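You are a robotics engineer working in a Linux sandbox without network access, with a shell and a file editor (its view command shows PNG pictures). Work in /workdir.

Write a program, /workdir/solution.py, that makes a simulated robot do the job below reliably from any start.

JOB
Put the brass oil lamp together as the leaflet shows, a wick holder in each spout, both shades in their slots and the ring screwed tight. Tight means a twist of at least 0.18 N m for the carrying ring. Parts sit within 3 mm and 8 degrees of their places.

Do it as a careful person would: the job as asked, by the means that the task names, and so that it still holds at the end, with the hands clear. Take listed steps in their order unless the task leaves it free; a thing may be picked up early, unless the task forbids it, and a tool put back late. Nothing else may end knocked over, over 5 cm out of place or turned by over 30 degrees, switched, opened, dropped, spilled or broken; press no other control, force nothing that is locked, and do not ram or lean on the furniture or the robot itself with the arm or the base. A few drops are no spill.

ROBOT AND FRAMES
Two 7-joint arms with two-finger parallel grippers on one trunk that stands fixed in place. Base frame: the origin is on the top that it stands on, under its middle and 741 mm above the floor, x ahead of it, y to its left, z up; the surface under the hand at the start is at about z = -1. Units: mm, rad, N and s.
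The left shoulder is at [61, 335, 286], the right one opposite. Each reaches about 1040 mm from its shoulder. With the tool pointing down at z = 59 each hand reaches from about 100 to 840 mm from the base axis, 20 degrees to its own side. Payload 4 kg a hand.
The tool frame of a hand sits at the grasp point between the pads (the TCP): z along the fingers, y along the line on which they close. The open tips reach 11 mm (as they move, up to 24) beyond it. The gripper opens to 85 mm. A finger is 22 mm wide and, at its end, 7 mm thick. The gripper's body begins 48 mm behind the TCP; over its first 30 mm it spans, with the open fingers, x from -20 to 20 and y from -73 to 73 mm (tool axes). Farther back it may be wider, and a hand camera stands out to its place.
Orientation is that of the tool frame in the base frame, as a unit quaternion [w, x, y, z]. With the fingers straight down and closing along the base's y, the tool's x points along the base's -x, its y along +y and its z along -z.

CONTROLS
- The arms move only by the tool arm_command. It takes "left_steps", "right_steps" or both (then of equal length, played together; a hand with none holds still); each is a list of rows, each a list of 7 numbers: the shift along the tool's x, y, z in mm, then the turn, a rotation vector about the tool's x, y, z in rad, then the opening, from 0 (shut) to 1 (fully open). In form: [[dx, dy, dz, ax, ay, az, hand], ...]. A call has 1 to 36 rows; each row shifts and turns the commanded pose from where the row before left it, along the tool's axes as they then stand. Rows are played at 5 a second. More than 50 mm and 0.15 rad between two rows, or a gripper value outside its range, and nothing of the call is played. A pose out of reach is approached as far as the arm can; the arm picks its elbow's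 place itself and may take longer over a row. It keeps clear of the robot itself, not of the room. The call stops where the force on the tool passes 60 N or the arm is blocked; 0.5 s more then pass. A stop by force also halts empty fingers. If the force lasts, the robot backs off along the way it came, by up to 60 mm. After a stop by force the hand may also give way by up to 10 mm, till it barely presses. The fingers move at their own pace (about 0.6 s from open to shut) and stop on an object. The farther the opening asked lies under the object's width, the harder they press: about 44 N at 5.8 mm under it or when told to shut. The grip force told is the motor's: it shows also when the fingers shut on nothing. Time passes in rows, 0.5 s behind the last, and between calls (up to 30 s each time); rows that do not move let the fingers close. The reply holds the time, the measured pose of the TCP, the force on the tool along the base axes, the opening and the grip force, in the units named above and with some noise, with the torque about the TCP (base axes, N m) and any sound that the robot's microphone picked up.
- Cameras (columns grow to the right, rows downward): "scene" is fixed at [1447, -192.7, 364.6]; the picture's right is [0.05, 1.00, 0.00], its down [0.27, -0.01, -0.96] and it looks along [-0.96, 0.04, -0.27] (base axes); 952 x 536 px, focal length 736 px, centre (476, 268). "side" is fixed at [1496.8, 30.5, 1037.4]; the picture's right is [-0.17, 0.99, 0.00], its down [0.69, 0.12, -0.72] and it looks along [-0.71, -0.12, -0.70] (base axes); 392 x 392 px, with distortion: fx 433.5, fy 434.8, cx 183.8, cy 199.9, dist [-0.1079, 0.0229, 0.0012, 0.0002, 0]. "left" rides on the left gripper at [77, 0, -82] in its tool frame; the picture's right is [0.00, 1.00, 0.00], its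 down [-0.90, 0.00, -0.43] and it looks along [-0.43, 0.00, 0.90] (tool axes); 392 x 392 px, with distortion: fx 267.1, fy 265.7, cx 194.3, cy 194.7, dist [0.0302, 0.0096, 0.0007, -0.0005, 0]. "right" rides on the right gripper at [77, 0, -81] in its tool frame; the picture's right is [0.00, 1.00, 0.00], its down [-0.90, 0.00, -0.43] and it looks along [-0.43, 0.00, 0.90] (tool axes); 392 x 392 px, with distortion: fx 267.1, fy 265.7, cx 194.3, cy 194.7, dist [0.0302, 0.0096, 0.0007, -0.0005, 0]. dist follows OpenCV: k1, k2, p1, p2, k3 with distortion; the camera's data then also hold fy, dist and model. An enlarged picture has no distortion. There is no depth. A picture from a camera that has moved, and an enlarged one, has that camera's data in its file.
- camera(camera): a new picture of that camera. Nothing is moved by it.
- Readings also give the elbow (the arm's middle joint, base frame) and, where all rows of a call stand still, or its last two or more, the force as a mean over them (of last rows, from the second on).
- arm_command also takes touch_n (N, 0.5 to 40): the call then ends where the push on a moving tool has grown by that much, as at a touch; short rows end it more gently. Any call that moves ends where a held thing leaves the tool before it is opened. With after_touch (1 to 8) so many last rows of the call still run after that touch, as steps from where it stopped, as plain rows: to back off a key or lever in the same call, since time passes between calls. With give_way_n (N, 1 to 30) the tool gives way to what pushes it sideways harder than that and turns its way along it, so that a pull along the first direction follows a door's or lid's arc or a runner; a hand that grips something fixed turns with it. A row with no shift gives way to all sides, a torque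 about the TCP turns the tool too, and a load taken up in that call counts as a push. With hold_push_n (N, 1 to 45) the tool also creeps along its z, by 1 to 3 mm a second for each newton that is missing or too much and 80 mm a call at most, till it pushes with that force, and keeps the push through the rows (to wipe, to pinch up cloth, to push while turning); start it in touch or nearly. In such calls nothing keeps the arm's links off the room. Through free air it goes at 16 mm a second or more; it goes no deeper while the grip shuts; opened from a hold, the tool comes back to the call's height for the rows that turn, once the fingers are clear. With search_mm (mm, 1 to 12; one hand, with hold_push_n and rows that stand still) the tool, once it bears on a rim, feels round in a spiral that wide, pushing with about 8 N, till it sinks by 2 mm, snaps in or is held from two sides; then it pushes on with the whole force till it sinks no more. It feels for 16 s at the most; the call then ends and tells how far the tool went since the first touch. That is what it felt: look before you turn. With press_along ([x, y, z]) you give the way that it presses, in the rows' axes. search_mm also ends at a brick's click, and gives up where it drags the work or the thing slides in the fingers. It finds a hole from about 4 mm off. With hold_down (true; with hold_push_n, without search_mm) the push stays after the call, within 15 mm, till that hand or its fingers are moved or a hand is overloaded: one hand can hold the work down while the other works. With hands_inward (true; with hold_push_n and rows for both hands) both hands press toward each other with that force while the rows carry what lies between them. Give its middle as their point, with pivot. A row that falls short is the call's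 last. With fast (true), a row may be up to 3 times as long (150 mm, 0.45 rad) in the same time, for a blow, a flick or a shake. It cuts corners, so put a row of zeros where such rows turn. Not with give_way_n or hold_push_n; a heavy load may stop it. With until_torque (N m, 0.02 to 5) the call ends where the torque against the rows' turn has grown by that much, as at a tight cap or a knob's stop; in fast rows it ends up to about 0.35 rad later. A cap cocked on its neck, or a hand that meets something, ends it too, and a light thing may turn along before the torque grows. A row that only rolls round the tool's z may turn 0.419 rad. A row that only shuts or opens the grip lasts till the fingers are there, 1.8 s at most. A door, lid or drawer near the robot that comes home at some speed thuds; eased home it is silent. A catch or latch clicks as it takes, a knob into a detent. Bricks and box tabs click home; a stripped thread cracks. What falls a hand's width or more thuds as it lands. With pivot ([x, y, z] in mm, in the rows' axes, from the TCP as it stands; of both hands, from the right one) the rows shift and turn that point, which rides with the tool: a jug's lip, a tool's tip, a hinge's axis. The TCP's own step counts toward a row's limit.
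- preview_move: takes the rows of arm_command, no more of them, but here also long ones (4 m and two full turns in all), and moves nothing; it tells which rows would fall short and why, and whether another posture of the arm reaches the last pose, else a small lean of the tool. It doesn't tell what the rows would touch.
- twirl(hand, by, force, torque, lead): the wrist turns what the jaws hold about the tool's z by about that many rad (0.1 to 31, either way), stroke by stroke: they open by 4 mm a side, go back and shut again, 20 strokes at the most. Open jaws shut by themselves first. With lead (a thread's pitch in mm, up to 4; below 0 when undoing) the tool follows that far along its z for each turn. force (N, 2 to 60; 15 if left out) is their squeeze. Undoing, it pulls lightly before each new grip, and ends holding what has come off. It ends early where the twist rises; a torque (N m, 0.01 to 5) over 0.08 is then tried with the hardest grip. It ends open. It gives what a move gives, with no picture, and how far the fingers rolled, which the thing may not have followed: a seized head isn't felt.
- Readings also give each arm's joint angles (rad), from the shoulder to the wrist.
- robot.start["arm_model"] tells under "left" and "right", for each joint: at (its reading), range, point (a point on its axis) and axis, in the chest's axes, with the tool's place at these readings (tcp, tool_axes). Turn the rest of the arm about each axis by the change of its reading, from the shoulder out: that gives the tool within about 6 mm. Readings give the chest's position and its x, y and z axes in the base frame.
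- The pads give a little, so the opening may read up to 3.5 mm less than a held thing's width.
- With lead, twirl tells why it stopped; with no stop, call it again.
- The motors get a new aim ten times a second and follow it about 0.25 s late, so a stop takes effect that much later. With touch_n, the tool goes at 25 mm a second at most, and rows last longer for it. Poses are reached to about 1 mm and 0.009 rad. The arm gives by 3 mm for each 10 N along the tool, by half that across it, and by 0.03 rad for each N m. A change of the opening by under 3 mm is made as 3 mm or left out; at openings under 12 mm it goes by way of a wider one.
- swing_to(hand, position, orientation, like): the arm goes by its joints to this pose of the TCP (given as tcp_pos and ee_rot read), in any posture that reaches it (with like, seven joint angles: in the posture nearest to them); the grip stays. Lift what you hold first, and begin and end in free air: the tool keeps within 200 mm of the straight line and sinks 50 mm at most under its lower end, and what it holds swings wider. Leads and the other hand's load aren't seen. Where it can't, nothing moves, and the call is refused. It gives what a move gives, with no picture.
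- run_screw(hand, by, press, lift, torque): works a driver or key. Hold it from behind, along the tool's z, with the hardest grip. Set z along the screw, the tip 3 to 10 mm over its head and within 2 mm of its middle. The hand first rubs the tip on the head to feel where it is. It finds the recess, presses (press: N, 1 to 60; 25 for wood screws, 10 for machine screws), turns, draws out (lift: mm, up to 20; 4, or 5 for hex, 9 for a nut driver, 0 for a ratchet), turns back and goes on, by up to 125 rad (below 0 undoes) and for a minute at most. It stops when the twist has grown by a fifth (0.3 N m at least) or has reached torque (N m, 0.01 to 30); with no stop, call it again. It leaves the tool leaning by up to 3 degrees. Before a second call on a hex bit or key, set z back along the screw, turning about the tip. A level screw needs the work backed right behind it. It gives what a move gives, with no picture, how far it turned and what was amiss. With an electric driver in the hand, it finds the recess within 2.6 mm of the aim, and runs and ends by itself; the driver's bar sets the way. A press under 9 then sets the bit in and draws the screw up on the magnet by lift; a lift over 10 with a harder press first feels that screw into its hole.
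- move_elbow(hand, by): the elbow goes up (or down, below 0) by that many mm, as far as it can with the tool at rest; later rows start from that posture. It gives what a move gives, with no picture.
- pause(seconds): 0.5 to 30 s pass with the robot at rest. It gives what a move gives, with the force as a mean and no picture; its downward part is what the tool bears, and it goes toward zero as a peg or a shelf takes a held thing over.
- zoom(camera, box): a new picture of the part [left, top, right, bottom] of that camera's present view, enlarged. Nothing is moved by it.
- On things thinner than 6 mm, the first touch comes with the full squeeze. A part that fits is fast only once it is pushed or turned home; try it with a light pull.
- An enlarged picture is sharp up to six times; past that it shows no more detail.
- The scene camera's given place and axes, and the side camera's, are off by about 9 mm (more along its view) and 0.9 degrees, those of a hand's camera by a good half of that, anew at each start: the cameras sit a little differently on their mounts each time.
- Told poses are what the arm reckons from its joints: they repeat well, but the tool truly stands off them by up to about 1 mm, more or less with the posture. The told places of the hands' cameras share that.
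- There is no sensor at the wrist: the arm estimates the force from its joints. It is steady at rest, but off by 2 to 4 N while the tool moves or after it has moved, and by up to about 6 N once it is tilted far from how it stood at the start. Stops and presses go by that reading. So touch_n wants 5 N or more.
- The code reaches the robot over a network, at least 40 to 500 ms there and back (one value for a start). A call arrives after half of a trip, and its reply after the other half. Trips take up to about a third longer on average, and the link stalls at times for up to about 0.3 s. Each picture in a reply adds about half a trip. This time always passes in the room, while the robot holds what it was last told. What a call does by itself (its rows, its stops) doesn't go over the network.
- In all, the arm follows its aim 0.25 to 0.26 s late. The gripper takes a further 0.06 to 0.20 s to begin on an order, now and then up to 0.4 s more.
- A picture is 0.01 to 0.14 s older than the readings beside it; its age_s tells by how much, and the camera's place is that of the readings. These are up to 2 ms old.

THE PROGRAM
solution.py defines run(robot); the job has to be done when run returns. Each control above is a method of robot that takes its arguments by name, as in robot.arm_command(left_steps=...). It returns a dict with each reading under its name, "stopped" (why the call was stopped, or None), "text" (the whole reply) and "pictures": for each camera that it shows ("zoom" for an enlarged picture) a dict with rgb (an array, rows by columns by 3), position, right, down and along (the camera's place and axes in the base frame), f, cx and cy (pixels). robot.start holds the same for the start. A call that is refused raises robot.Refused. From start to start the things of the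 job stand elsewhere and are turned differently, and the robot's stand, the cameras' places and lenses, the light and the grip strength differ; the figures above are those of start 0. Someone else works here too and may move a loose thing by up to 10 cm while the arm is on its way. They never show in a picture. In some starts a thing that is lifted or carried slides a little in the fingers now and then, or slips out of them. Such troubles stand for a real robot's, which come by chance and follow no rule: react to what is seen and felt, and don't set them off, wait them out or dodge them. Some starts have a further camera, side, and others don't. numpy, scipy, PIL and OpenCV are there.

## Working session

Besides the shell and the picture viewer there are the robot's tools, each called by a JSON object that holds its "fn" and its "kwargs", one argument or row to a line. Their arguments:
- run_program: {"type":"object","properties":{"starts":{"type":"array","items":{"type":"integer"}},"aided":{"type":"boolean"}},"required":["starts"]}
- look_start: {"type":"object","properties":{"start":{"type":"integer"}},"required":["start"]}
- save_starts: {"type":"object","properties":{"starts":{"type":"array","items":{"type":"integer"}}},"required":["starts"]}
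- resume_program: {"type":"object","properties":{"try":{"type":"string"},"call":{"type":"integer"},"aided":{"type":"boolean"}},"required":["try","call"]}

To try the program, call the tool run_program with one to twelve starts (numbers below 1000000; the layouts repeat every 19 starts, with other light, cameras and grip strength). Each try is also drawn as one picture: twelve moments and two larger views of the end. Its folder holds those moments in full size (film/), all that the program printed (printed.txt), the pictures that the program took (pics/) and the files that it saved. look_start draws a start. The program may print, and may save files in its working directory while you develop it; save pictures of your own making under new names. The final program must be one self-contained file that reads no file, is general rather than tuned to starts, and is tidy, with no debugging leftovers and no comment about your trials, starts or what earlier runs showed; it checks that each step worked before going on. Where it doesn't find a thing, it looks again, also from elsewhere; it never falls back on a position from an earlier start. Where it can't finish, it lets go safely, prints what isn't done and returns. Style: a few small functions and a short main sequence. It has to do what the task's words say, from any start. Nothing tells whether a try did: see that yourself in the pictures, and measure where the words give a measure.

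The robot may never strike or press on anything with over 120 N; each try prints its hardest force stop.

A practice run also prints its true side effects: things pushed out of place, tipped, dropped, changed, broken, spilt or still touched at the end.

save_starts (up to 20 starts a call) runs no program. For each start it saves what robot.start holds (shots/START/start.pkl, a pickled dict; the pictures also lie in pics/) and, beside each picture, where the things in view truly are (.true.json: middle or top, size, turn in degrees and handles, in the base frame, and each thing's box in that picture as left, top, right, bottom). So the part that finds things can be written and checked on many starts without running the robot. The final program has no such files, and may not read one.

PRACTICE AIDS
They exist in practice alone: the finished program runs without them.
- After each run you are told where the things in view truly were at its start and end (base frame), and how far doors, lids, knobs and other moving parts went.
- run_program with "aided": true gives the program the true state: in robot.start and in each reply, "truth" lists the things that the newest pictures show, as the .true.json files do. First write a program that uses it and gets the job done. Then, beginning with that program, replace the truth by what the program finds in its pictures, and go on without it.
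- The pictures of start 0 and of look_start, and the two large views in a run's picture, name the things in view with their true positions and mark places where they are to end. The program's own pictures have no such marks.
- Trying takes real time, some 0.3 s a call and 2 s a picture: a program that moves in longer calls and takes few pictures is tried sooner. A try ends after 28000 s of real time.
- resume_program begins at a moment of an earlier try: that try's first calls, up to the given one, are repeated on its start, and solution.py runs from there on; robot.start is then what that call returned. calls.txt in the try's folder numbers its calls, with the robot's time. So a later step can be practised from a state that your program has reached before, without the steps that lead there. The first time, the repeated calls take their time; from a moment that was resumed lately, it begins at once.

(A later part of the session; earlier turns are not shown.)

```bash
cd /workdir; ls; wc -l src/*.py; cat src/5_job.py
```

```text
at.py
cl.py
clean_log.py
col.py
colfit.py
ctx.sh
det.py
dev.py
early.py
ed.py
el.py
ev.sh
fp.py
gain.py
geo.py
hm.py
ih.py
ih2.py
ih3.py
ih4.py
inj_beam.py
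inject.py
last.py
lg.sh
lib0.py
lv.py
mk.sh
mkinj.py
mkshade.py
mock.py
mont.py
off.py
ov1.py
ov2.py
pc.py
pics
pl.py
plan.py
probe.py
refine.py
runs
sb.py
seg.sh
sh1.py
sh2.py
sh3.py
sh4.py
sh5.py
shots
solution.py
src
start0
sv.py
t_prev.py
t_ring.py
t_survey.py
tk.py
tr.py
versions
vw.py
  303 src/1_shapes.py
  362 src/2_vision.py
  230 src/3_hand.py
  378 src/4_bench.py
  582 src/5_job.py
 1855 total


# ---------------------------------------------------------------- moving about

def travel(bench, hand, end):
    room = Room(bench)
    ways = (way for margin in (ROUTE_GAP, 10)
            for way in room.routes(hand, hand.at, end, hand.opening, hand.load, margin))
    way = next((way for way in ways if hand.can_go(*way)), None)
    if not way:
        raise Setback(f"the {hand.side} hand finds no way")
    hand.follow(way)


def ease(bench, hand):
    """Takes the arm a little away from its limits."""
    def clearance(T):
        return room.clearance(hand, T, hand.opening, hand.load)

    room, start = Room(bench), hand.at
    steps = start @ pose(RANDOM.normal(0, 25, (100, 3))) @ turned("y", RANDOM.normal(0, 10, (100, 1)))
    for T in sorted(steps, key=lambda T: min(hand.strain(T), 20) + abs(angles_of(T)[1]) / 10 - T[2, 3] / 50):
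        if min(clearance(T), clearance((start + T) / 2)) >= min(clearance(start), 10) and hand.can_go(T):
            hand.go(T, stride=15)
            break
    hand.raise_elbow()


def rise(bench, hand):
    """Takes the hand up above all things; as far as the arm needs, also more upright and toward its resting place."""
    for _ in range(6):
        start, (heading, tilt) = hand.at, angles_of(hand.at)
        for inward, upright in sorted(itertools.product((0, 0.15, 0.3, 0.6, 1), (0, 0.5, 1)), key=sum):
            x, y, _ = start[:3, 3] + inward * (hand.rest - start)[:3, 3]
            end = shifted(attitude(heading, tilt * (1 - upright)), (x, y, SAFE_HEIGHT - 20))
            if not hand.is_up() and hand.strain(end) < np.inf:
                with contextlib.suppress(Setback):
                    travel(bench, hand, end)
        if hand.is_up():
            return
        ease(bench, hand)
    raise Setback(f"the {hand.side} hand is boxed in")


def park(bench, hand):
    if not hand.is_parked():
        rise(bench, hand)
        if not hand.swing(hand.rest):
            travel(bench, hand, hand.rest)


def wake(hand):
    """Brings a hand to its resting place and calibrates its camera."""
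    for inward in (0, 40, 80):
        top = shifted(hand.at, (-inward, 0, SAFE_HEIGHT - hand.at[2, 3]))
        if hand.can_go(top) and hand.go(top):
            break
    if not hand.swing(hand.rest):
        hand.move(hand.rest)
    for spin in (25, -50, 25):
        if hand.calibrate():
            break
        hand.move(hand.at @ turned("z", spin))


def survey(bench, hands, scatter):
    """Looks over the whole table; with scatter, from other places than the last time."""
    for hand, other in (hands, hands[::-1]):
        park(bench, other)
        park(bench, hand)
        hand.opening = FULL_OPENING
        for lookout in LOOKOUTS[hand.side]:
            x, y, heading, tilt = lookout + scatter * RANDOM.uniform(-1, 1, 4) * [50, 100, 30, 5]
            with contextlib.suppress(Setback):
                hand.move(shifted(attitude(heading, tilt), (x, y, SAFE_HEIGHT)))
                bench.look_around(hand)


def feel_table(bench, hands):
    """Measures the table's height by a light touch on a free spot; a large correction is checked on another one."""
    spots = free_spots(bench, hands, Part(BALL, bench.foot.pose))
    for (other, hand), spot in itertools.product((hands, hands[::-1]), spots):
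        above = shifted(attitude(0, 0), spot + (bench.table + tip_depth(0) + 14) * UP)
        with contextlib.suppress(Setback):
            park(bench, other)
            hand.set_opening(0)
            travel(bench, hand, above)
            hand.go(shifted(above, -28 * UP), stride=1, touch_n=7)
            error = hand.at[2, 3] - tip_depth(0) - bench.table
            bench.table += error
            bench.loose = [part.set_on(bench.table) for part in bench.loose]
            bench.move_lamp(pose(error * UP))
            hand.move(shifted(above, 56 * UP))
            if abs(error) < 4:
                return


def viewpoints(bench, hand, place):
    """Takes the hand to one spot after another around a place, and yields at each; an empty hand opens wide."""
    for spot in circle(130, SAFE_HEIGHT - 20, 7)[[0, 2, 4, 6, 1, 3, 5]] + place * [1, 1, 0]:
        try:
            travel(bench, hand, shifted(attitude(hand.bearing_at(pose(spot)), 15), spot))
        except Setback:
            continue
        if not hand.load:
            hand.set_opening(FULL_OPENING)
        yield


def find_lamp(bench, hand):
    """Looks for the lamp around the place where it was."""
    place = bench.foot.middle
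    for _ in itertools.islice(viewpoints(bench, hand, place), 4):
        bench.look_around(hand)
        if norm(bench.foot.middle - place) > 1:
            break


def look_down(bench, hand):
    """Looks at the table around the hand; from more than one side if a part is not to be seen."""
    place = hand.at[:3, 3]
    rise(bench, hand)
    hand.set_opening(FULL_OPENING)
    for _ in itertools.chain([None], itertools.islice(viewpoints(bench, hand, place), 3)):
        bench.look_around(hand)
        if bench.knows_all():
            break


def examine(bench, hands, kind, place):
    """Looks at a place from several sides to find how a part lies there, which one picture may not tell."""
    above = shifted(attitude(0, 0), place + 300 * UP)
    hand, other = sorted(hands, key=lambda hand: hand.strain(above) + hand.is_parked())
    believed = [part for part in bench.loose if norm(part.middle - place) < 20]
    park(bench, other)
    scenes = []
    for _ in itertools.islice(viewpoints(bench, hand, place), 3):
        picture = hand.picture(place, kind.shape.radius + 45)
        picture.screens += [part.solid for part in bench.loose + bench.lamp if part not in believed]
        scenes.append(Scene(picture, bench.table))
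    match, found = locate(kind, scenes, place, [part.pose for part in believed]) if len(scenes) > 1 else (0, None)
    if match > 0.6:
        bench.loose = [part for part in bench.loose if part not in believed]
        bench.loose.append(replace(found.plain().settled(bench.table), examined=True))


def pose_in_seat(bench, hand, seat):
    """How the seat's part stands, if the camera sees it in its place, give or take its own and its carrier's play."""
    part, axis = bench.fitted[seat], bench.foot.pose
    picture = hand.picture(part.middle, min(part.kind.shape.radius, 70) + 20)
    picture.screens += [other.solid for other in bench.lamp if other is not part]
    seen, whole = (len(outline(picture, *part.solid, screens)[0]) for screens in (picture.screens, []))
    guesses = [axis @ turned("z", play) @ inv(axis) @ part.pose for play in (0, 0, 0, -3, 3, -6, 6)]
    guesses += [part.pose @ turned("x", lean) for lean in (-6, -6, 6, 6) if part.kind is SHADE]
    fit = best_of(Fit(part.kind.shape, guess, [picture], (1.5, 1.5, 1, 2, 2, 3)) for guess in guesses)
    is_there = (seen > max(0.3 * whole, 25) and fit.quality > 0.75
                and lean_of(fit.pose) < 10 and norm(apply(fit.pose - fit.guess, part.kind.shape.middle)) < 5
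                and (part.kind is not WICK or picture.cotton_at(fit.pose) > 0.5))
    return fit.pose if is_there else None


def sits(bench, hand, seat):
    """Whether the camera, from where it is, sees the seat's part in its place; a shade has to show its face."""
    eye = apply(inv(bench.goal(seat)), (hand.at @ hand.mount)[:3, 3])
    return (seat.kind is not SHADE or abs(eye[1]) > 0.2 * norm(eye)) and pose_in_seat(bench, hand, seat) is not None


def inspect(bench, hand, seats):
    """Looks at these seats, if need be from all around, and counts just those as done whose parts are seen there."""
    for seat in seats:
        bench.fitted.setdefault(seat, Part(seat.kind, bench.goal(seat)))
    for _ in itertools.chain([None], viewpoints(bench, hand, bench.foot.middle)):
        seats = [seat for seat in seats if not sits(bench, hand, seat)]
        if not seats:
            break
    for seat in seats:
        del bench.fitted[seat]


# ---------------------------------------------------------------- taking and placing

def way_in(bench, plan):
    """The way to the part, if the arm can play that and all the rest of the plan."""
    hand, hold, opening = plan.hand, plan.hold, plan.hold.width + JAW_PLAY
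    taking, leaving = approach(plan.grasp), approach(plan.goal @ hold.tool)
    above = shifted(leaving[2], (plan.seat.depth + 15 if plan.seat else 20) * UP)
    ways = itertools.islice(Room(bench).routes(hand, hand.at, taking[0], opening), 3)
    way = next((way for way in ways if hand.can_go(*way, *taking[1:])), None)
    carries = itertools.islice(Room(bench, plan.part).routes(hand, taking[0], above, hold.width, hold), 3)
    if way and any(hand.can_go(*way, taking[2], *carry, *leaving[::-1]) for carry in carries):
        return way
    return None


def set_out(bench, hands, options):
    """Brings a hand before the part by the easiest of the plans that works, and gives that plan, if any."""
    options = sorted(options, key=lambda plan: plan.cost)
    for _ in range(min(len(options), 30)):
        plan = options.pop(0)
        hand = plan.hand
        park(bench, hands[hand is hands[0]])
        way = way_in(bench, plan)
        if not way and not hand.is_parked():
            park(bench, hand)
            way = way_in(bench, plan)
        if way:
            bench.failed_grasps.append(plan.grasp)
            hand.opening = plan.hold.width + JAW_PLAY
            hand.follow(way)
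            return plan
        options.sort(key=lambda other: other.hand is hand and angle_between(other.grasp, plan.grasp) < 14)
    return None


def is_holding(hand):
    return hand.load is not None and abs(hand.reading("grip_width") - hand.load.width) < min(3, hand.load.width / 2)


def is_seen_in_hand(hand):
    picture, part = hand.picture(), held_part(hand)
    return best_of(Fit(*part.solid, [picture], (4, 1, 4, 2, 4, 2), hand.at[:3, :3]) for _ in range(8)).quality > 0.72


def check_slide(bench, plan):
    """Puts the shade arm back, by feel, if it has slid far along its length; the opening does not tell that."""
    hand, (hover, lifted, grasp) = plan.hand, approach(plan.grasp)
    if plan.part.kind is BEAM and is_holding(hand) and not is_seen_in_hand(hand):
        travel(bench, hand, shifted(hover, (hand.at - hover)[2, 3] * UP))
        hand.go(lifted, grasp, stride=5, touch_n=8)
        let_go(hand)
        raise Setback("the shade arm has slid in the fingers")


def take(bench, plan):
    """Looks at the part once more, grips it and lifts it."""
    hand, hold, part = plan.hand, plan.hold, plan.part
    picture = hand.picture(part.middle, part.kind.shape.radius + 45)
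    bench.study(picture)
    seen = [other for other in bench.spare(part.kind) if norm(other.middle - part.middle) < 15]
    if not seen:
        raise Setback(f"the {part.kind.name} is no longer there")
    match, part = Scene(picture, bench.table).judge(seen[0].settled(bench.table))
    bench.loose.remove(seen[0])
    if match < (0.35 if part.kind is SHADE else 0.55) or angle_between(nearest_twin(part, plan.start), plan.start) > 15:
        raise Setback(f"the {part.kind.name} is not as it was")
    plan.start = nearest_twin(part, plan.start)
    hover, lifted, grasp = approach(plan.grasp)
    hand.move(hover, (hover + lifted) / 2, stride=20)
    if not (hand.can_go(grasp) and hand.go(lifted, grasp, stride=5, touch_n=8)):
        if norm((hand.at - grasp)[:3, 3]) > 3:
            bench.loose.append(part)
            hand.move(hover, stride=15)
            raise Setback(f"the hand did not get to the {part.kind.name}")
        hand.go(shifted(hand.at, 1.5 * UP))
    hand.set_opening(0)
    hand.load, hold.tool = hold, inv(plan.start) @ hand.at
    if is_holding(hand):
        hand.go(shifted(hand.at, 15 * UP), hover, stride=12)
    elif part.kind is BEAM and 10 < hand.reading("grip_width") < 14:
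        bench.loose.append(Part(BEAM_ON_EDGE, plan.start))
    if not is_holding(hand):
        raise Setback(f"the {part.kind.name} is not in the hand")
    bench.failed_grasps.pop()
    check_slide(bench, plan)


def let_go(hand):
    """Opens the hand and draws it back."""
    hand.release(JAW_PLAY)
    hover, lifted, _ = approach(hand.at)
    hand.move(lifted, hover, stride=15)


def track_shade(hand):
    """Measures how far a shade has slid between the pads; seen edge on, it shows only a step at each corner."""
    picture, shade = hand.picture(held_part(hand).middle, 50), inv(hand.load.tool)
    shade[1, 3] = 0
    slides = np.mgrid[-4:4:0.25, 0:1, -25:25:0.25].reshape(3, -1).T
    corners = apply(hand.at @ shade, LEAF_CORNERS * [np.sign(shade[0, 0]), 1, 1] + slides[:, None])
    steps = norm(np.gradient(cv2.GaussianBlur(picture.tones, (0, 0), 2), axis=0), axis=2)
    scores = np.sqrt(sample(steps, picture.project(corners))).sum(1)
    hand.load.tool = inv(shade @ pose(slides[np.argmax(scores - 0.05 * slides[:, 0] ** 2 - 0.015 * abs(slides[:, 2]))]))


def look_in_hand(bench, hand):
    """Measures how the part sits in the fingers."""
    if not is_holding(hand):
        raise Setback(f"the {hand.load.kind.name} has slipped out")
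    if hand.load.is_on_shade_faces():
        track_shade(hand)
        return
    part, axes = held_part(hand), hand.at[:3, :3]
    picture = hand.picture(part.middle, min(part.kind.shape.radius, 55) + 10)
    picture.screens += [other.solid for other in bench.lamp]
    steady = best_of(Fit(*part.solid, [picture], (1.5, 1, 0.7, 0.5, 0.5, 0.5), axes) for _ in range(2))
    slid = best_of(Fit(part.kind.shape, shifted(part.pose, -sag * UP), [picture], (4, 1, 4, 2, 6, 2), axes)
                   for sag in (0, 0, 0, 0, 7, 14, 21))
    fit = slid if slid.quality > steady.quality + 0.06 else steady
    if fit.quality > 0.55:
        hand.load.tool = inv(nearest_twin(Part(part.kind, fit.pose), part.pose)) @ hand.at


def peeking_pose(bench, hand, seat, goal):
    """A tool pose near the seat from which the camera sees the held part and, past it, where it has to go in."""
    room, hold, grip = Room(bench), hand.load, fingers(hand.load.width)
    above = shifted(goal, (seat.depth + 15) * UP) @ hold.tool
    heights = (0, ROD_SHOULDER - ROD_TOP) if seat.carrier is FOOT else (0,)
    mouth = goal[:3, 3] + np.vstack([circle(10, seat.depth + height, 12) for height in heights])
    rated = []
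    for back, side, up in itertools.product(range(0, 70, 12), (0, -15, 15, -30, 30), (0, 10, 25, 40)):
        T = shifted(above, apply(turned("z", angles_of(above)[0]), (-back, side, up)))
        part, eye = Part(hold.kind, T @ inv(hold.tool)), (T @ hand.mount)[:3, 3]
        hidden = np.any([shape.hides(at, mouth, eye) for shape, at in (part.solid, (grip, T))], axis=0)
        poor_sight = 300 * hidden.mean() + 5 * room.obstruction(eye, part)
        rated.append((poor_sight + norm([back, side]) + abs(up - 10) + hand.strain(T), T))
    clear = (T for _, T in sorted(rated, key=first) if room.clearance(hand, T, hold.width, hold) > 5)
    return next(clear, above)


def look_at_seat(bench, hand, seat):
    """Measures where the part that carries the seat stands now."""
    carrier, radius = bench.carrier(seat), 25 if seat.carrier is FOOT else 45
    picture = picture_past_load(hand, apply(bench.goal(seat), (seat.depth - 8) * UP), radius)
    picture.screens += [part.solid for part in bench.lamp if part is not carrier]
    if seat.carrier is FOOT:
        turn_known = any(part.kind is BEAM for part in bench.lamp)
        yaws, play = ((0, 0, 0, -3, 3), 2) if turn_known else ((0, 0, *range(0, 180, 15)), 6)
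        fit = best_of(Fit(ROD, carrier.pose @ turned("z", yaw), [picture], (2, 2, 0.3, 0.2, 0.2, play)) for yaw in yaws)
    else:
        fit = best_of(Fit(*carrier.solid, [picture], (2, 2, 0.3, 0.3, 0.3, 4)) for _ in range(5))
    if fit.quality < 0.5:
        find_lamp(bench, hand)
        raise Setback("the lamp is not where it was")
    found = nearest_twin(Part(carrier.kind, fit.pose), carrier.pose)
    mouth, yaw = apply(found, seat.place + seat.depth * UP), yaw_of(found)
    if seat.carrier is FOOT:  # the bar is too small for one look to tell its turn well
        bench.bar_yaws.append(yaw)
        yaw += np.median([off for off in wrapped(np.array(bench.bar_yaws[-5:]) - yaw) if abs(off) < 8])
    found = turned("z", yaw)
    found[:3, 3] = [*(mouth - apply(found, seat.place))[:2], carrier.pose[2, 3]]
    beyond_play = angle_between(found, carrier.pose) > 7
    bench.move_lamp(found @ inv(carrier.pose) if beyond_play else pose((found - carrier.pose)[:3, 3]))
    carrier.pose = found


def line_up(bench, plan):
    """Brings the held part just above its seat, and gives the pose that it is to end in."""
    hand, seat = plan.hand, plan.seat
    goal = nearest_twin(Part(seat.kind, bench.goal(seat)), plan.goal)
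    travel(bench, hand, peeking_pose(bench, hand, seat, goal))
    check_slide(bench, plan)
    look_in_hand(bench, hand)
    look_at_seat(bench, hand, seat)
    goal = nearest_twin(Part(seat.kind, bench.goal(seat)), held_part(hand).pose)
    hand.settle(shifted(goal, (seat.depth + 6) * UP) @ hand.load.tool)
    return goal


def lower(hand, height, stride):
    """Lowers the held part straight to a height; tells whether it got there without a touch."""
    drop = held_part(hand).pose[2, 3] - height
    return drop < 0.5 or hand.go(shifted(hand.at, -drop * UP), stride=stride, touch_n=7)


def slide_home(hand, seat, goal, spiral):
    """Lowers the part onto its seat, feeling for the way where it catches; tells whether it got there."""
    bottom = goal[2, 3]
    stages = [(bottom + max(seat.depth - 22, 7), 2), (bottom + 7, 5), (bottom + seat.release, 1.5)]
    for _ in range(5):
        all(lower(hand, height, stride) for height, stride in stages)
        if hand.load.is_on_shade_faces():
            track_shade(hand)
        caught_at = held_part(hand).pose[2, 3]
        if caught_at < bottom + seat.leeway or not is_holding(hand):
            return is_holding(hand)
        hand.stay(2, search_mm=spiral, hold_push_n=10, press_along=(-hand.at[2, :3]).tolist())
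        if held_part(hand).pose[2, 3] > caught_at - 1.5:
            break
    return False


def straighten(bench, hand, seat, grasp):
    """Pinches a shade that leans in its slot, so that it stands upright."""
    hover, lifted, _ = approach(grasp)
    for _ in range(3):
        found = pose_in_seat(bench, hand, seat)
        if found is None or lean_of(found) < 3:
            break
        hand.set_opening(28)
        hand.move(lifted, grasp, stride=10, touch_n=8)
        hand.set_opening(0)
        hand.go(shifted(hand.at, -3 * UP), stride=1, touch_n=6)
        hand.set_opening(28)
        hand.move(lifted, hover, stride=15)


def put_down(bench, hand, goal):
    """Stands the held part on the table."""
    travel(bench, hand, shifted(goal, 20 * UP) @ hand.load.tool)
    look_in_hand(bench, hand)
    hand.move(shifted(goal, 8 * UP) @ hand.load.tool, stride=10)
    lower(hand, goal[2, 3] - 3, 1.5)
    bench.loose.append(Part(hand.load.kind, goal))
    let_go(hand)


def tip_over(bench, hand, goal):
    """Leans a part that stood on its edge so far on the table that it falls flat as the fingers draw back."""
    travel(bench, hand, shifted(goal, 20 * UP) @ hand.load.tool)
    lower(hand, goal[2, 3] - 3, 1.5)
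    hand.release(4)
    hand.move(hand.at @ pose((0, 0, -70)), stride=6)
    look_down(bench, hand)


def unload(bench, hand):
    """Frees the hand, leaving what it still holds on the table."""
    if is_holding(hand):
        kind, spots = hand.load.kind, free_spots(bench, [hand], held_part(hand))
        for lean, spot in itertools.product(kind.leans[:2], spots):
            goals = [twin for T in resting_poses(bench, kind, turned("x", lean), spot)
                     for twin in kind.twins(T)[:24 if lean else 1]]
            for _, goal in stations(Room(bench), hand, hand.load, goals) if is_holding(hand) else []:
                if is_holding(hand):
                    with contextlib.suppress(Setback):
                        put_down(bench, hand, goal)
    if hand.load and not is_holding(hand):
        hand.release(JAW_PLAY)


# ---------------------------------------------------------------- the ring

SNUG, TIGHT = 0.18, 0.27


def release_twist(hand):
    """Opens the hand, and gives the twist that it had on the ring until then."""
    hand.stay(2)
    twisting = hand.reading("moment")[2]
    hand.opening = 55
    hand.stay(6)
    return twisting - hand.reading("moment")[2]


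def screw_tight(hand):
    """Turns the ring on its thread by half turns, and by short ones once snug; tells whether it got tight."""
    axis, twist = hand.at[:3, 3] - 2 * UP, 0
    for stroke in range(24):
        before = hand.at
        angle = 30 if twist > SNUG else hand.twist_at(before) + 95
        if hand.roll(angle, hold_push_n=6 if stroke < 12 else 20, until_torque=0.33):
            axis[:2] = (before + hand.at)[:2, 3] / 2
        else:
            hand.roll(10)
        twist = release_twist(hand)
        if twist > TIGHT:
            return True
        if hand.twist_at(hand.at) < -70:
            hand.roll(-180)
        hand.go(shifted(attitude(angles_of(hand.at)[0], 0), axis))
        hand.set_opening(0)
        if not is_holding(hand):
            break
    return False


# ---------------------------------------------------------------- the job

def fit_part(bench, plan):
    """Brings the held part to its seat and makes sure that it sits there."""
    hand, seat = plan.hand, plan.seat
    for spiral in (2, 3.5, 5):
        goal = line_up(bench, plan)
        if slide_home(hand, seat, goal, spiral) or not is_holding(hand):
            break
        hand.move(shifted(hand.at, (goal[2, 3] + seat.depth + 15 - held_part(hand).pose[2, 3]) * UP), stride=10)
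    else:
        raise Setback(f"the {seat.kind.name} does not go home")
    drag = (held_part(hand).pose - goal)[:3, 3] * [1, 1, 0]
    tight = seat.kind is RING and is_holding(hand) and screw_tight(hand)
    bench.fitted[seat] = Part(seat.kind, pose(goal[:3, 3], held_part(hand).pose[:3, :3]) if tight else goal)
    if norm(drag) > 4:
        bench.move_lamp(pose(drag))
    by_faces, grasp = hand.load.is_on_shade_faces(), hand.at
    let_go(hand)
    if by_faces:
        straighten(bench, hand, seat, grasp)
    if seat.kind is not RING:
        inspect(bench, hand, [seat])
    elif not tight:
        del bench.fitted[seat]
    if seat not in bench.fitted:
        raise Setback(f"the {seat.kind.name} does not sit in its place")


def advance(bench, hands, seat):
    """Fits a part to the seat if one can be brought there; else moves one, or its neighbour, to a better place."""
    for part in bench.spare(seat.kind):
        if not part.examined and (part.kind is SHADE or part.kind is not RING and not part.is_upright()):
            examine(bench, hands, part.kind, part.middle)
    tries = (set_out(bench, hands, [plan for plan in options if plan.cost < limit])
             for limit, lists in zip((30, np.inf), itertools.tee(choices(bench, hands, seat))) for options in lists)
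    plan = next(filter(None, tries), None)
    if not plan:
        raise Setback(f"the {seat.kind.name} cannot be taken where it is")
    take(bench, plan)
    if plan.seat:
        fit_part(bench, plan)
    elif Part(plan.part.kind, plan.goal).is_on_edge():
        tip_over(bench, plan.hand, plan.goal)
    else:
        put_down(bench, plan.hand, plan.goal)
    plan.hand.raise_elbow()


def recover(bench, hands):
    """Frees the hand that was at work, takes it up and looks how things stand now."""
    for hand in hands:
        with contextlib.suppress(Setback):
            unload(bench, hand)
        with contextlib.suppress(Setback):
            rise(bench, hand)
            if not hand.load and not hand.is_parked():
                look_down(bench, hand)


def work_on(bench, hands, seat, afresh):
    """One attempt at a step, or a new look over the table; then a check of what may have fallen off the lamp."""
    if any(hand.load for hand in hands):
        raise Setback("a hand is not free")
    doubtful = []
    while bench.puzzles and not bench.spare(seat.kind):
        place = bench.puzzles.pop()
        if all(norm(place - other) > 30 for other in bench.puzzles + [part.middle for part in bench.loose]):
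            examine(bench, hands, seat.kind, place)
    if afresh or not bench.spare(seat.kind):
        survey(bench, hands, scatter=1)
        doubtful = [seat] if bench.missing(seat.kind) and seat.kind is not RING else []
    else:
        advance(bench, hands, seat)
    if not bench.open_seats or any(hand.heard_fall for hand in hands):
        hands[0].heard_fall = hands[1].heard_fall = False
        doubtful += [seat for seat in bench.fitted if seat.carrier is not FOOT]
    inspect(bench, min(hands, key=Hand.is_parked), doubtful)


def prepare(bench, hands):
    """Calibrates the cameras, finds the parts and measures the table."""
    for hand in hands:
        wake(hand)
    for scatter in (0, 1, 1):
        if not bench.knows_all():
            survey(bench, hands, scatter)
    if not bench.foot:
        raise Setback("the lamp's foot is nowhere to be seen")
    feel_table(bench, hands)


def assemble(bench, hands):
    """Works on the first step that is not done, until all are or one has failed too often."""
    attempts = collections.Counter()
    while bench.open_seats and attempts[bench.open_seats[0]] < 20:
        seat = bench.open_seats[0]
        attempts[seat] += 1
        try:
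            work_on(bench, hands, seat, afresh=attempts[seat] % 4 == 0)
        except Setback as setback:
            print(f"Setback: {setback}.")
            recover(bench, hands)


def run(robot):
    hands, bench = [Hand(robot, "left"), Hand(robot, "right")], Bench()
    try:
        prepare(bench, hands)
        assemble(bench, hands)
        for hand in hands:
            park(bench, hand)
    except Setback as setback:
        print(f"Stopped: {setback}.")
    undone = ", ".join(seat.kind.name for seat in bench.open_seats)
    print(f"Not fitted: {undone}." if undone else "The lamp is put together.")
```

```bash
cd /workdir; cat src/3_hand.py
```

```text
# ---------------------------------------------------------------- hands

FULL_OPENING, SAFE_HEIGHT, ELBOW_HEIGHT = 85, 380, 520
SHOULDER, UPPER_ARM, FOREARM, WRIST = np.array([60.0, 330.0, 286.0]), 421, 314, 310


def attitude(heading, tilt):
    """Fingers down and camera toward the heading, then tilted so that the fingers point that way."""
    return turned("ZYX", [heading, -tilt, 180])


def angles_of(T):
    """The heading and the tilt of a tool."""
    return np.degrees([np.arctan2(T[0, 1], -T[1, 1]), np.arctan2(T[2, 0], -T[2, 2])])


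def tip_depth(opening):
    return np.sqrt(57.15 ** 2 - (opening / 2 - 5.1) ** 2) - 32.5


def hand_boxes(opening):
    """The hand as boxes mirrored in y: ranges of x, y and z in the tool frame, and the rounding."""
    y, tip = opening / 2, tip_depth(opening)
    return np.array([[-11, 11, y, y + 6.5, tip - 38, tip, 2],  # pad
                     [-7.5, 7.5, y + 6, y + 13, tip - 45, tip - 6, 2],  # finger
                     [-19.5, 19.5, y + 3, y + 20, tip - 75, tip - 38, 5],  # inner knuckle
                     [-13, 13, y + 10, y + 32, -90, tip - 50, 6],  # outer knuckle
                     [-20, 20, -45, 45, -100, -48, 5],  # palm
                     [-34, 34, -45, 45, -110, -76, 8],  # heel of the palm
                     [-10, 10, 30, 62 + y / 6, -101, tip - 72, 6],  # link
                     [-56, -32, -17, 17, -116, -77, 2],  # plug
                     [66, 99, -22, 22, -111, -77, 10],  # camera
                     [-38, 38, -45, 45, -240, -96, 15],  # body
                     [0, 75, -46, 46, -165, -110, 10],  # camera mount
                     [-65, 65, -65, 65, -370, -200, 55]])  # wrist


def mirrored(boxes):
    return Shape([box(b[:2], side * b[2:4], b[4:6]) for b in boxes for side in (-1, 1)])


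def fingers(opening):
    return mirrored(hand_boxes(opening)[:5])


PAD_STRIPES = mirrored(np.array([[10.98, 11, 42.55, 44.1, -26, 8.3], [10.98, 11, 44.1, 49.15, -26, 8.3]]))
TRUNK = Shape([lathe((54, -5), (51, 55)), box((-100, 53), (-27, 27), (55, 118)),
               np.vstack([circle(20, 100) - [20, 0, 0], circle(20, 700) - [120, 0, 0]])]
              + [piece + SHOULDER * [1, side, 0] for side in (-1, 1)
                 for piece in (lathe((48, 0), (50, 340)), box((-51, 51), (-51, 51), (-5, 8)))])


def rows_through(start, way, opening, stride, swing):
    rows = []
    for here, there in zip([start, *way], way):
        change = inv(here) @ there
        turn = Rotation.from_matrix(change[:3, :3]).as_rotvec()
        count = int(max(norm(change[:3, 3]) / stride, norm(turn) / swing)) + 1
        for i in range(count):
            shift = Rotation.from_rotvec(-turn * i / count).apply(change[:3, 3] / count)
            rows.append(np.r_[shift, turn / count, opening / FULL_OPENING].tolist())
    return rows


class Hand:
    """One arm with its gripper and camera. `load` is the hold on the part that it carries, if any."""

    def __init__(self, robot, side):
        self.robot, self.side, self.reply = robot, side, robot.start
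        self.opening, self.load, self.heard_fall = FULL_OPENING, None, False
        self.outward = 1 if side == "left" else -1
        self.shoulder = SHOULDER * [1, self.outward, 1]
        self.rest = shifted(attitude(30 * self.outward, 0), (380, 560 * self.outward, SAFE_HEIGHT))
        self.lens = robot.start["pictures"][side]
        axes = Rotation.from_matrix(np.array([self.lens[k] for k in ("right", "down", "along")]).T)
        self.mount = inv(self.at) @ pose(self.lens["position"], axes.as_matrix())

    def reading(self, name):
        return np.array(self.reply[f"{self.side}_{name}"])

    @property
    def at(self):
        return pose(self.reading("tcp_pos"), Rotation.from_quat(np.roll(self.reading("ee_rot"), -1)).as_matrix())

    def is_parked(self):
        return norm((self.at - self.rest)[:3, 3]) < 10

    def is_up(self):
        return self.at[2, 3] > SAFE_HEIGHT - 35

    def wrist_at(self, T):
        return T[:3, 3] - WRIST * T[:3, 2]

    def bearing_at(self, T):
        x, y, _ = self.wrist_at(T) - self.shoulder
        return np.degrees(np.arctan2(y, x))

    def twist_at(self, T):
        return wrapped(angles_of(T)[0] - self.bearing_at(T))

    def elbow_at(self, T):
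        """The highest place that the elbow can have with the tool at T."""
        ahead = self.wrist_at(T) - self.shoulder
        along = (UPPER_ARM ** 2 - FOREARM ** 2 + ahead @ ahead) / (2 * norm(ahead))
        ahead /= norm(ahead)
        across = UP - ahead * ahead[2]
        return self.shoulder + along * ahead + np.sqrt(max(UPPER_ARM ** 2 - along ** 2, 0)) * across / norm(across)

    def strain(self, T):
        """How near the arm is to its limits with the tool at T; infinite beyond them."""
        ahead = self.wrist_at(T) - self.shoulder
        bend = np.degrees(np.arccos(np.clip((self.wrist_at(T) - self.elbow_at(T)) @ T[:3, 2] / FOREARM, -1, 1)))
        slack = np.array([UPPER_ARM + FOREARM - 6 - norm(ahead), norm(ahead) - 255, norm(ahead[:2]) - 40,
                          3 * (120 - bend), 3 * (150 - abs(self.bearing_at(T)))])
        return (50 / (slack + 5)).sum() + (self.twist_at(T) / 150) ** 4 if slack.min() > 0 else np.inf

    def play(self, rows, **manner):
        """Plays the rows and tells whether all of them ran."""
        for begin in range(0, len(rows), 36):
            try:
                self.reply = self.robot.arm_command(**{f"{self.side}_steps": rows[begin:begin + 36]}, **manner)
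            except self.robot.Refused:
                return False
            self.heard_fall |= "thud" in self.reply["text"]
            if self.reply["stopped"] or "out of reach" in self.reply["text"]:
                return False
        return True

    def stay(self, count=1, **manner):
        self.play([[0, 0, 0, 0, 0, 0, self.opening / FULL_OPENING]] * count, **manner)

    def roll(self, angle, **manner):
        count = int(abs(angle) / 22) + 1
        row = [0, 0, 0, 0, 0, float(np.radians(angle / count)), self.opening / FULL_OPENING]
        return self.play([row] * count, **manner)

    def set_opening(self, opening):
        self.opening = float(opening)
        self.stay()

    def release(self, play):
        self.set_opening(self.load.width + play)
        self.load = None

    def go(self, *way, stride=40, swing=0.14, **manner):
        return self.play(rows_through(self.at, way, self.opening, stride, swing), **manner)

    def can_go(self, *way):
        rows = rows_through(self.at, way, self.opening, 1000, 1.6)
        try:
            return "every row is in reach" in self.robot.preview_move(**{f"{self.side}_steps": rows})["text"]
        except self.robot.Refused:
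            return False

    def move(self, *way, **manner):
        if not (self.can_go(*way) and self.go(*way, **manner)):
            raise Setback(f"the {self.side} hand did not get through")

    def settle(self, T):
        """Goes to a pose as exactly as the arm can."""
        self.move(T, stride=15, touch_n=9)
        for _ in range(3):
            miss = (T - self.at)[:3, 3] * [1, 1, 0]
            if abs(miss).max() > 0.55:
                self.go(shifted(self.at, 0.8 * miss))

    def swing(self, T):
        """Goes by the joints into a posture with the elbow up, and tells whether there was a way."""
        for _ in range(3):
            with contextlib.suppress(self.robot.Refused):
                self.reply = self.robot.swing_to(
                    hand=self.side, position=T[:3, 3].tolist(),
                    orientation=np.roll(Rotation.from_matrix(T[:3, :3]).as_quat(), 1).tolist(),
                    like=[float(np.radians(-self.outward * self.bearing_at(T))), 0, 0, 1.5, 0, 1, 0])
                return True
        return False

    def raise_elbow(self, height=np.inf):
        """Lifts a sagging elbow; the lower it is, the less it may sag."""
        elbow = self.reading("elbow")[2]
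        sag = min(self.elbow_at(self.at)[2], height) - elbow
        if sag > np.interp(elbow, (380, ELBOW_HEIGHT), (5, 40)):
            with contextlib.suppress(self.robot.Refused):
                self.reply = self.robot.move_elbow(hand=self.side, by=float(min(0.9 * sag, 200)))

    def follow(self, way):
        """Goes a long way in legs and lifts the elbow after each, so that the arm stays above the leaflet."""
        leg = []
        for T in way:
            leg.append(T)
            if T is way[-1] or norm(self.wrist_at(T) - self.wrist_at(self.at)) + 3 * angle_between(T, self.at) > 200:
                self.move(*leg, stride=35 if self.load else 45)
                self.raise_elbow(ELBOW_HEIGHT)
                leg = []

    def picture(self, point=None, radius=0):
        """An undistorted picture of the surroundings of a point, or of all that the camera sees."""
        whole = Picture(self.lens, self.at @ self.mount)
        middle, half = whole.size / 2, whole.size[0] / 2
        if point is not None:
            half = np.clip(radius * whole.scale_at(point), half / 6, half)
            middle = np.clip(whole.project(point), half, whole.size - half)
        frame = np.clip(np.r_[middle - half, middle + half], 0, whole.size[0]).tolist()
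        data = self.robot.zoom(camera=self.side, box=frame)["pictures"]["zoom"]
        return Picture(data, whole.eye, [(fingers(self.reading("grip_width")), self.at), (TRUNK, pose())])

    def calibrate(self):
        """Finds how the camera really sits, from the stripes on the open pads."""
        pictures = [self.picture(apply(self.at, (11, y, -11)), 33) for y in (-46, 46)]
        for picture in pictures:
            picture.eye, picture.screens = self.mount, []
        best = Fit(PAD_STRIPES, pose(), pictures, (4, 4, 4, 0.3, 0.3, 0.3))
        for scatter in (5, 2) * 12:
            guess = pose(best.pose[:3, 3] + scatter * RANDOM.normal(size=3))
            best = best_of([best, Fit(PAD_STRIPES, guess, pictures, (2, 2, 2, 0.3, 0.3, 0.3))])
        self.mount = inv(best.pose) @ self.mount
        return best.quality > 0.85


def held_part(hand):
    return Part(hand.load.kind, hand.at @ inv(hand.load.tool))


def picture_past_load(hand, point=None, radius=0):
    picture = hand.picture(point, radius)
    if hand.load:
        picture.screens.append(held_part(hand).solid)
    return picture
```

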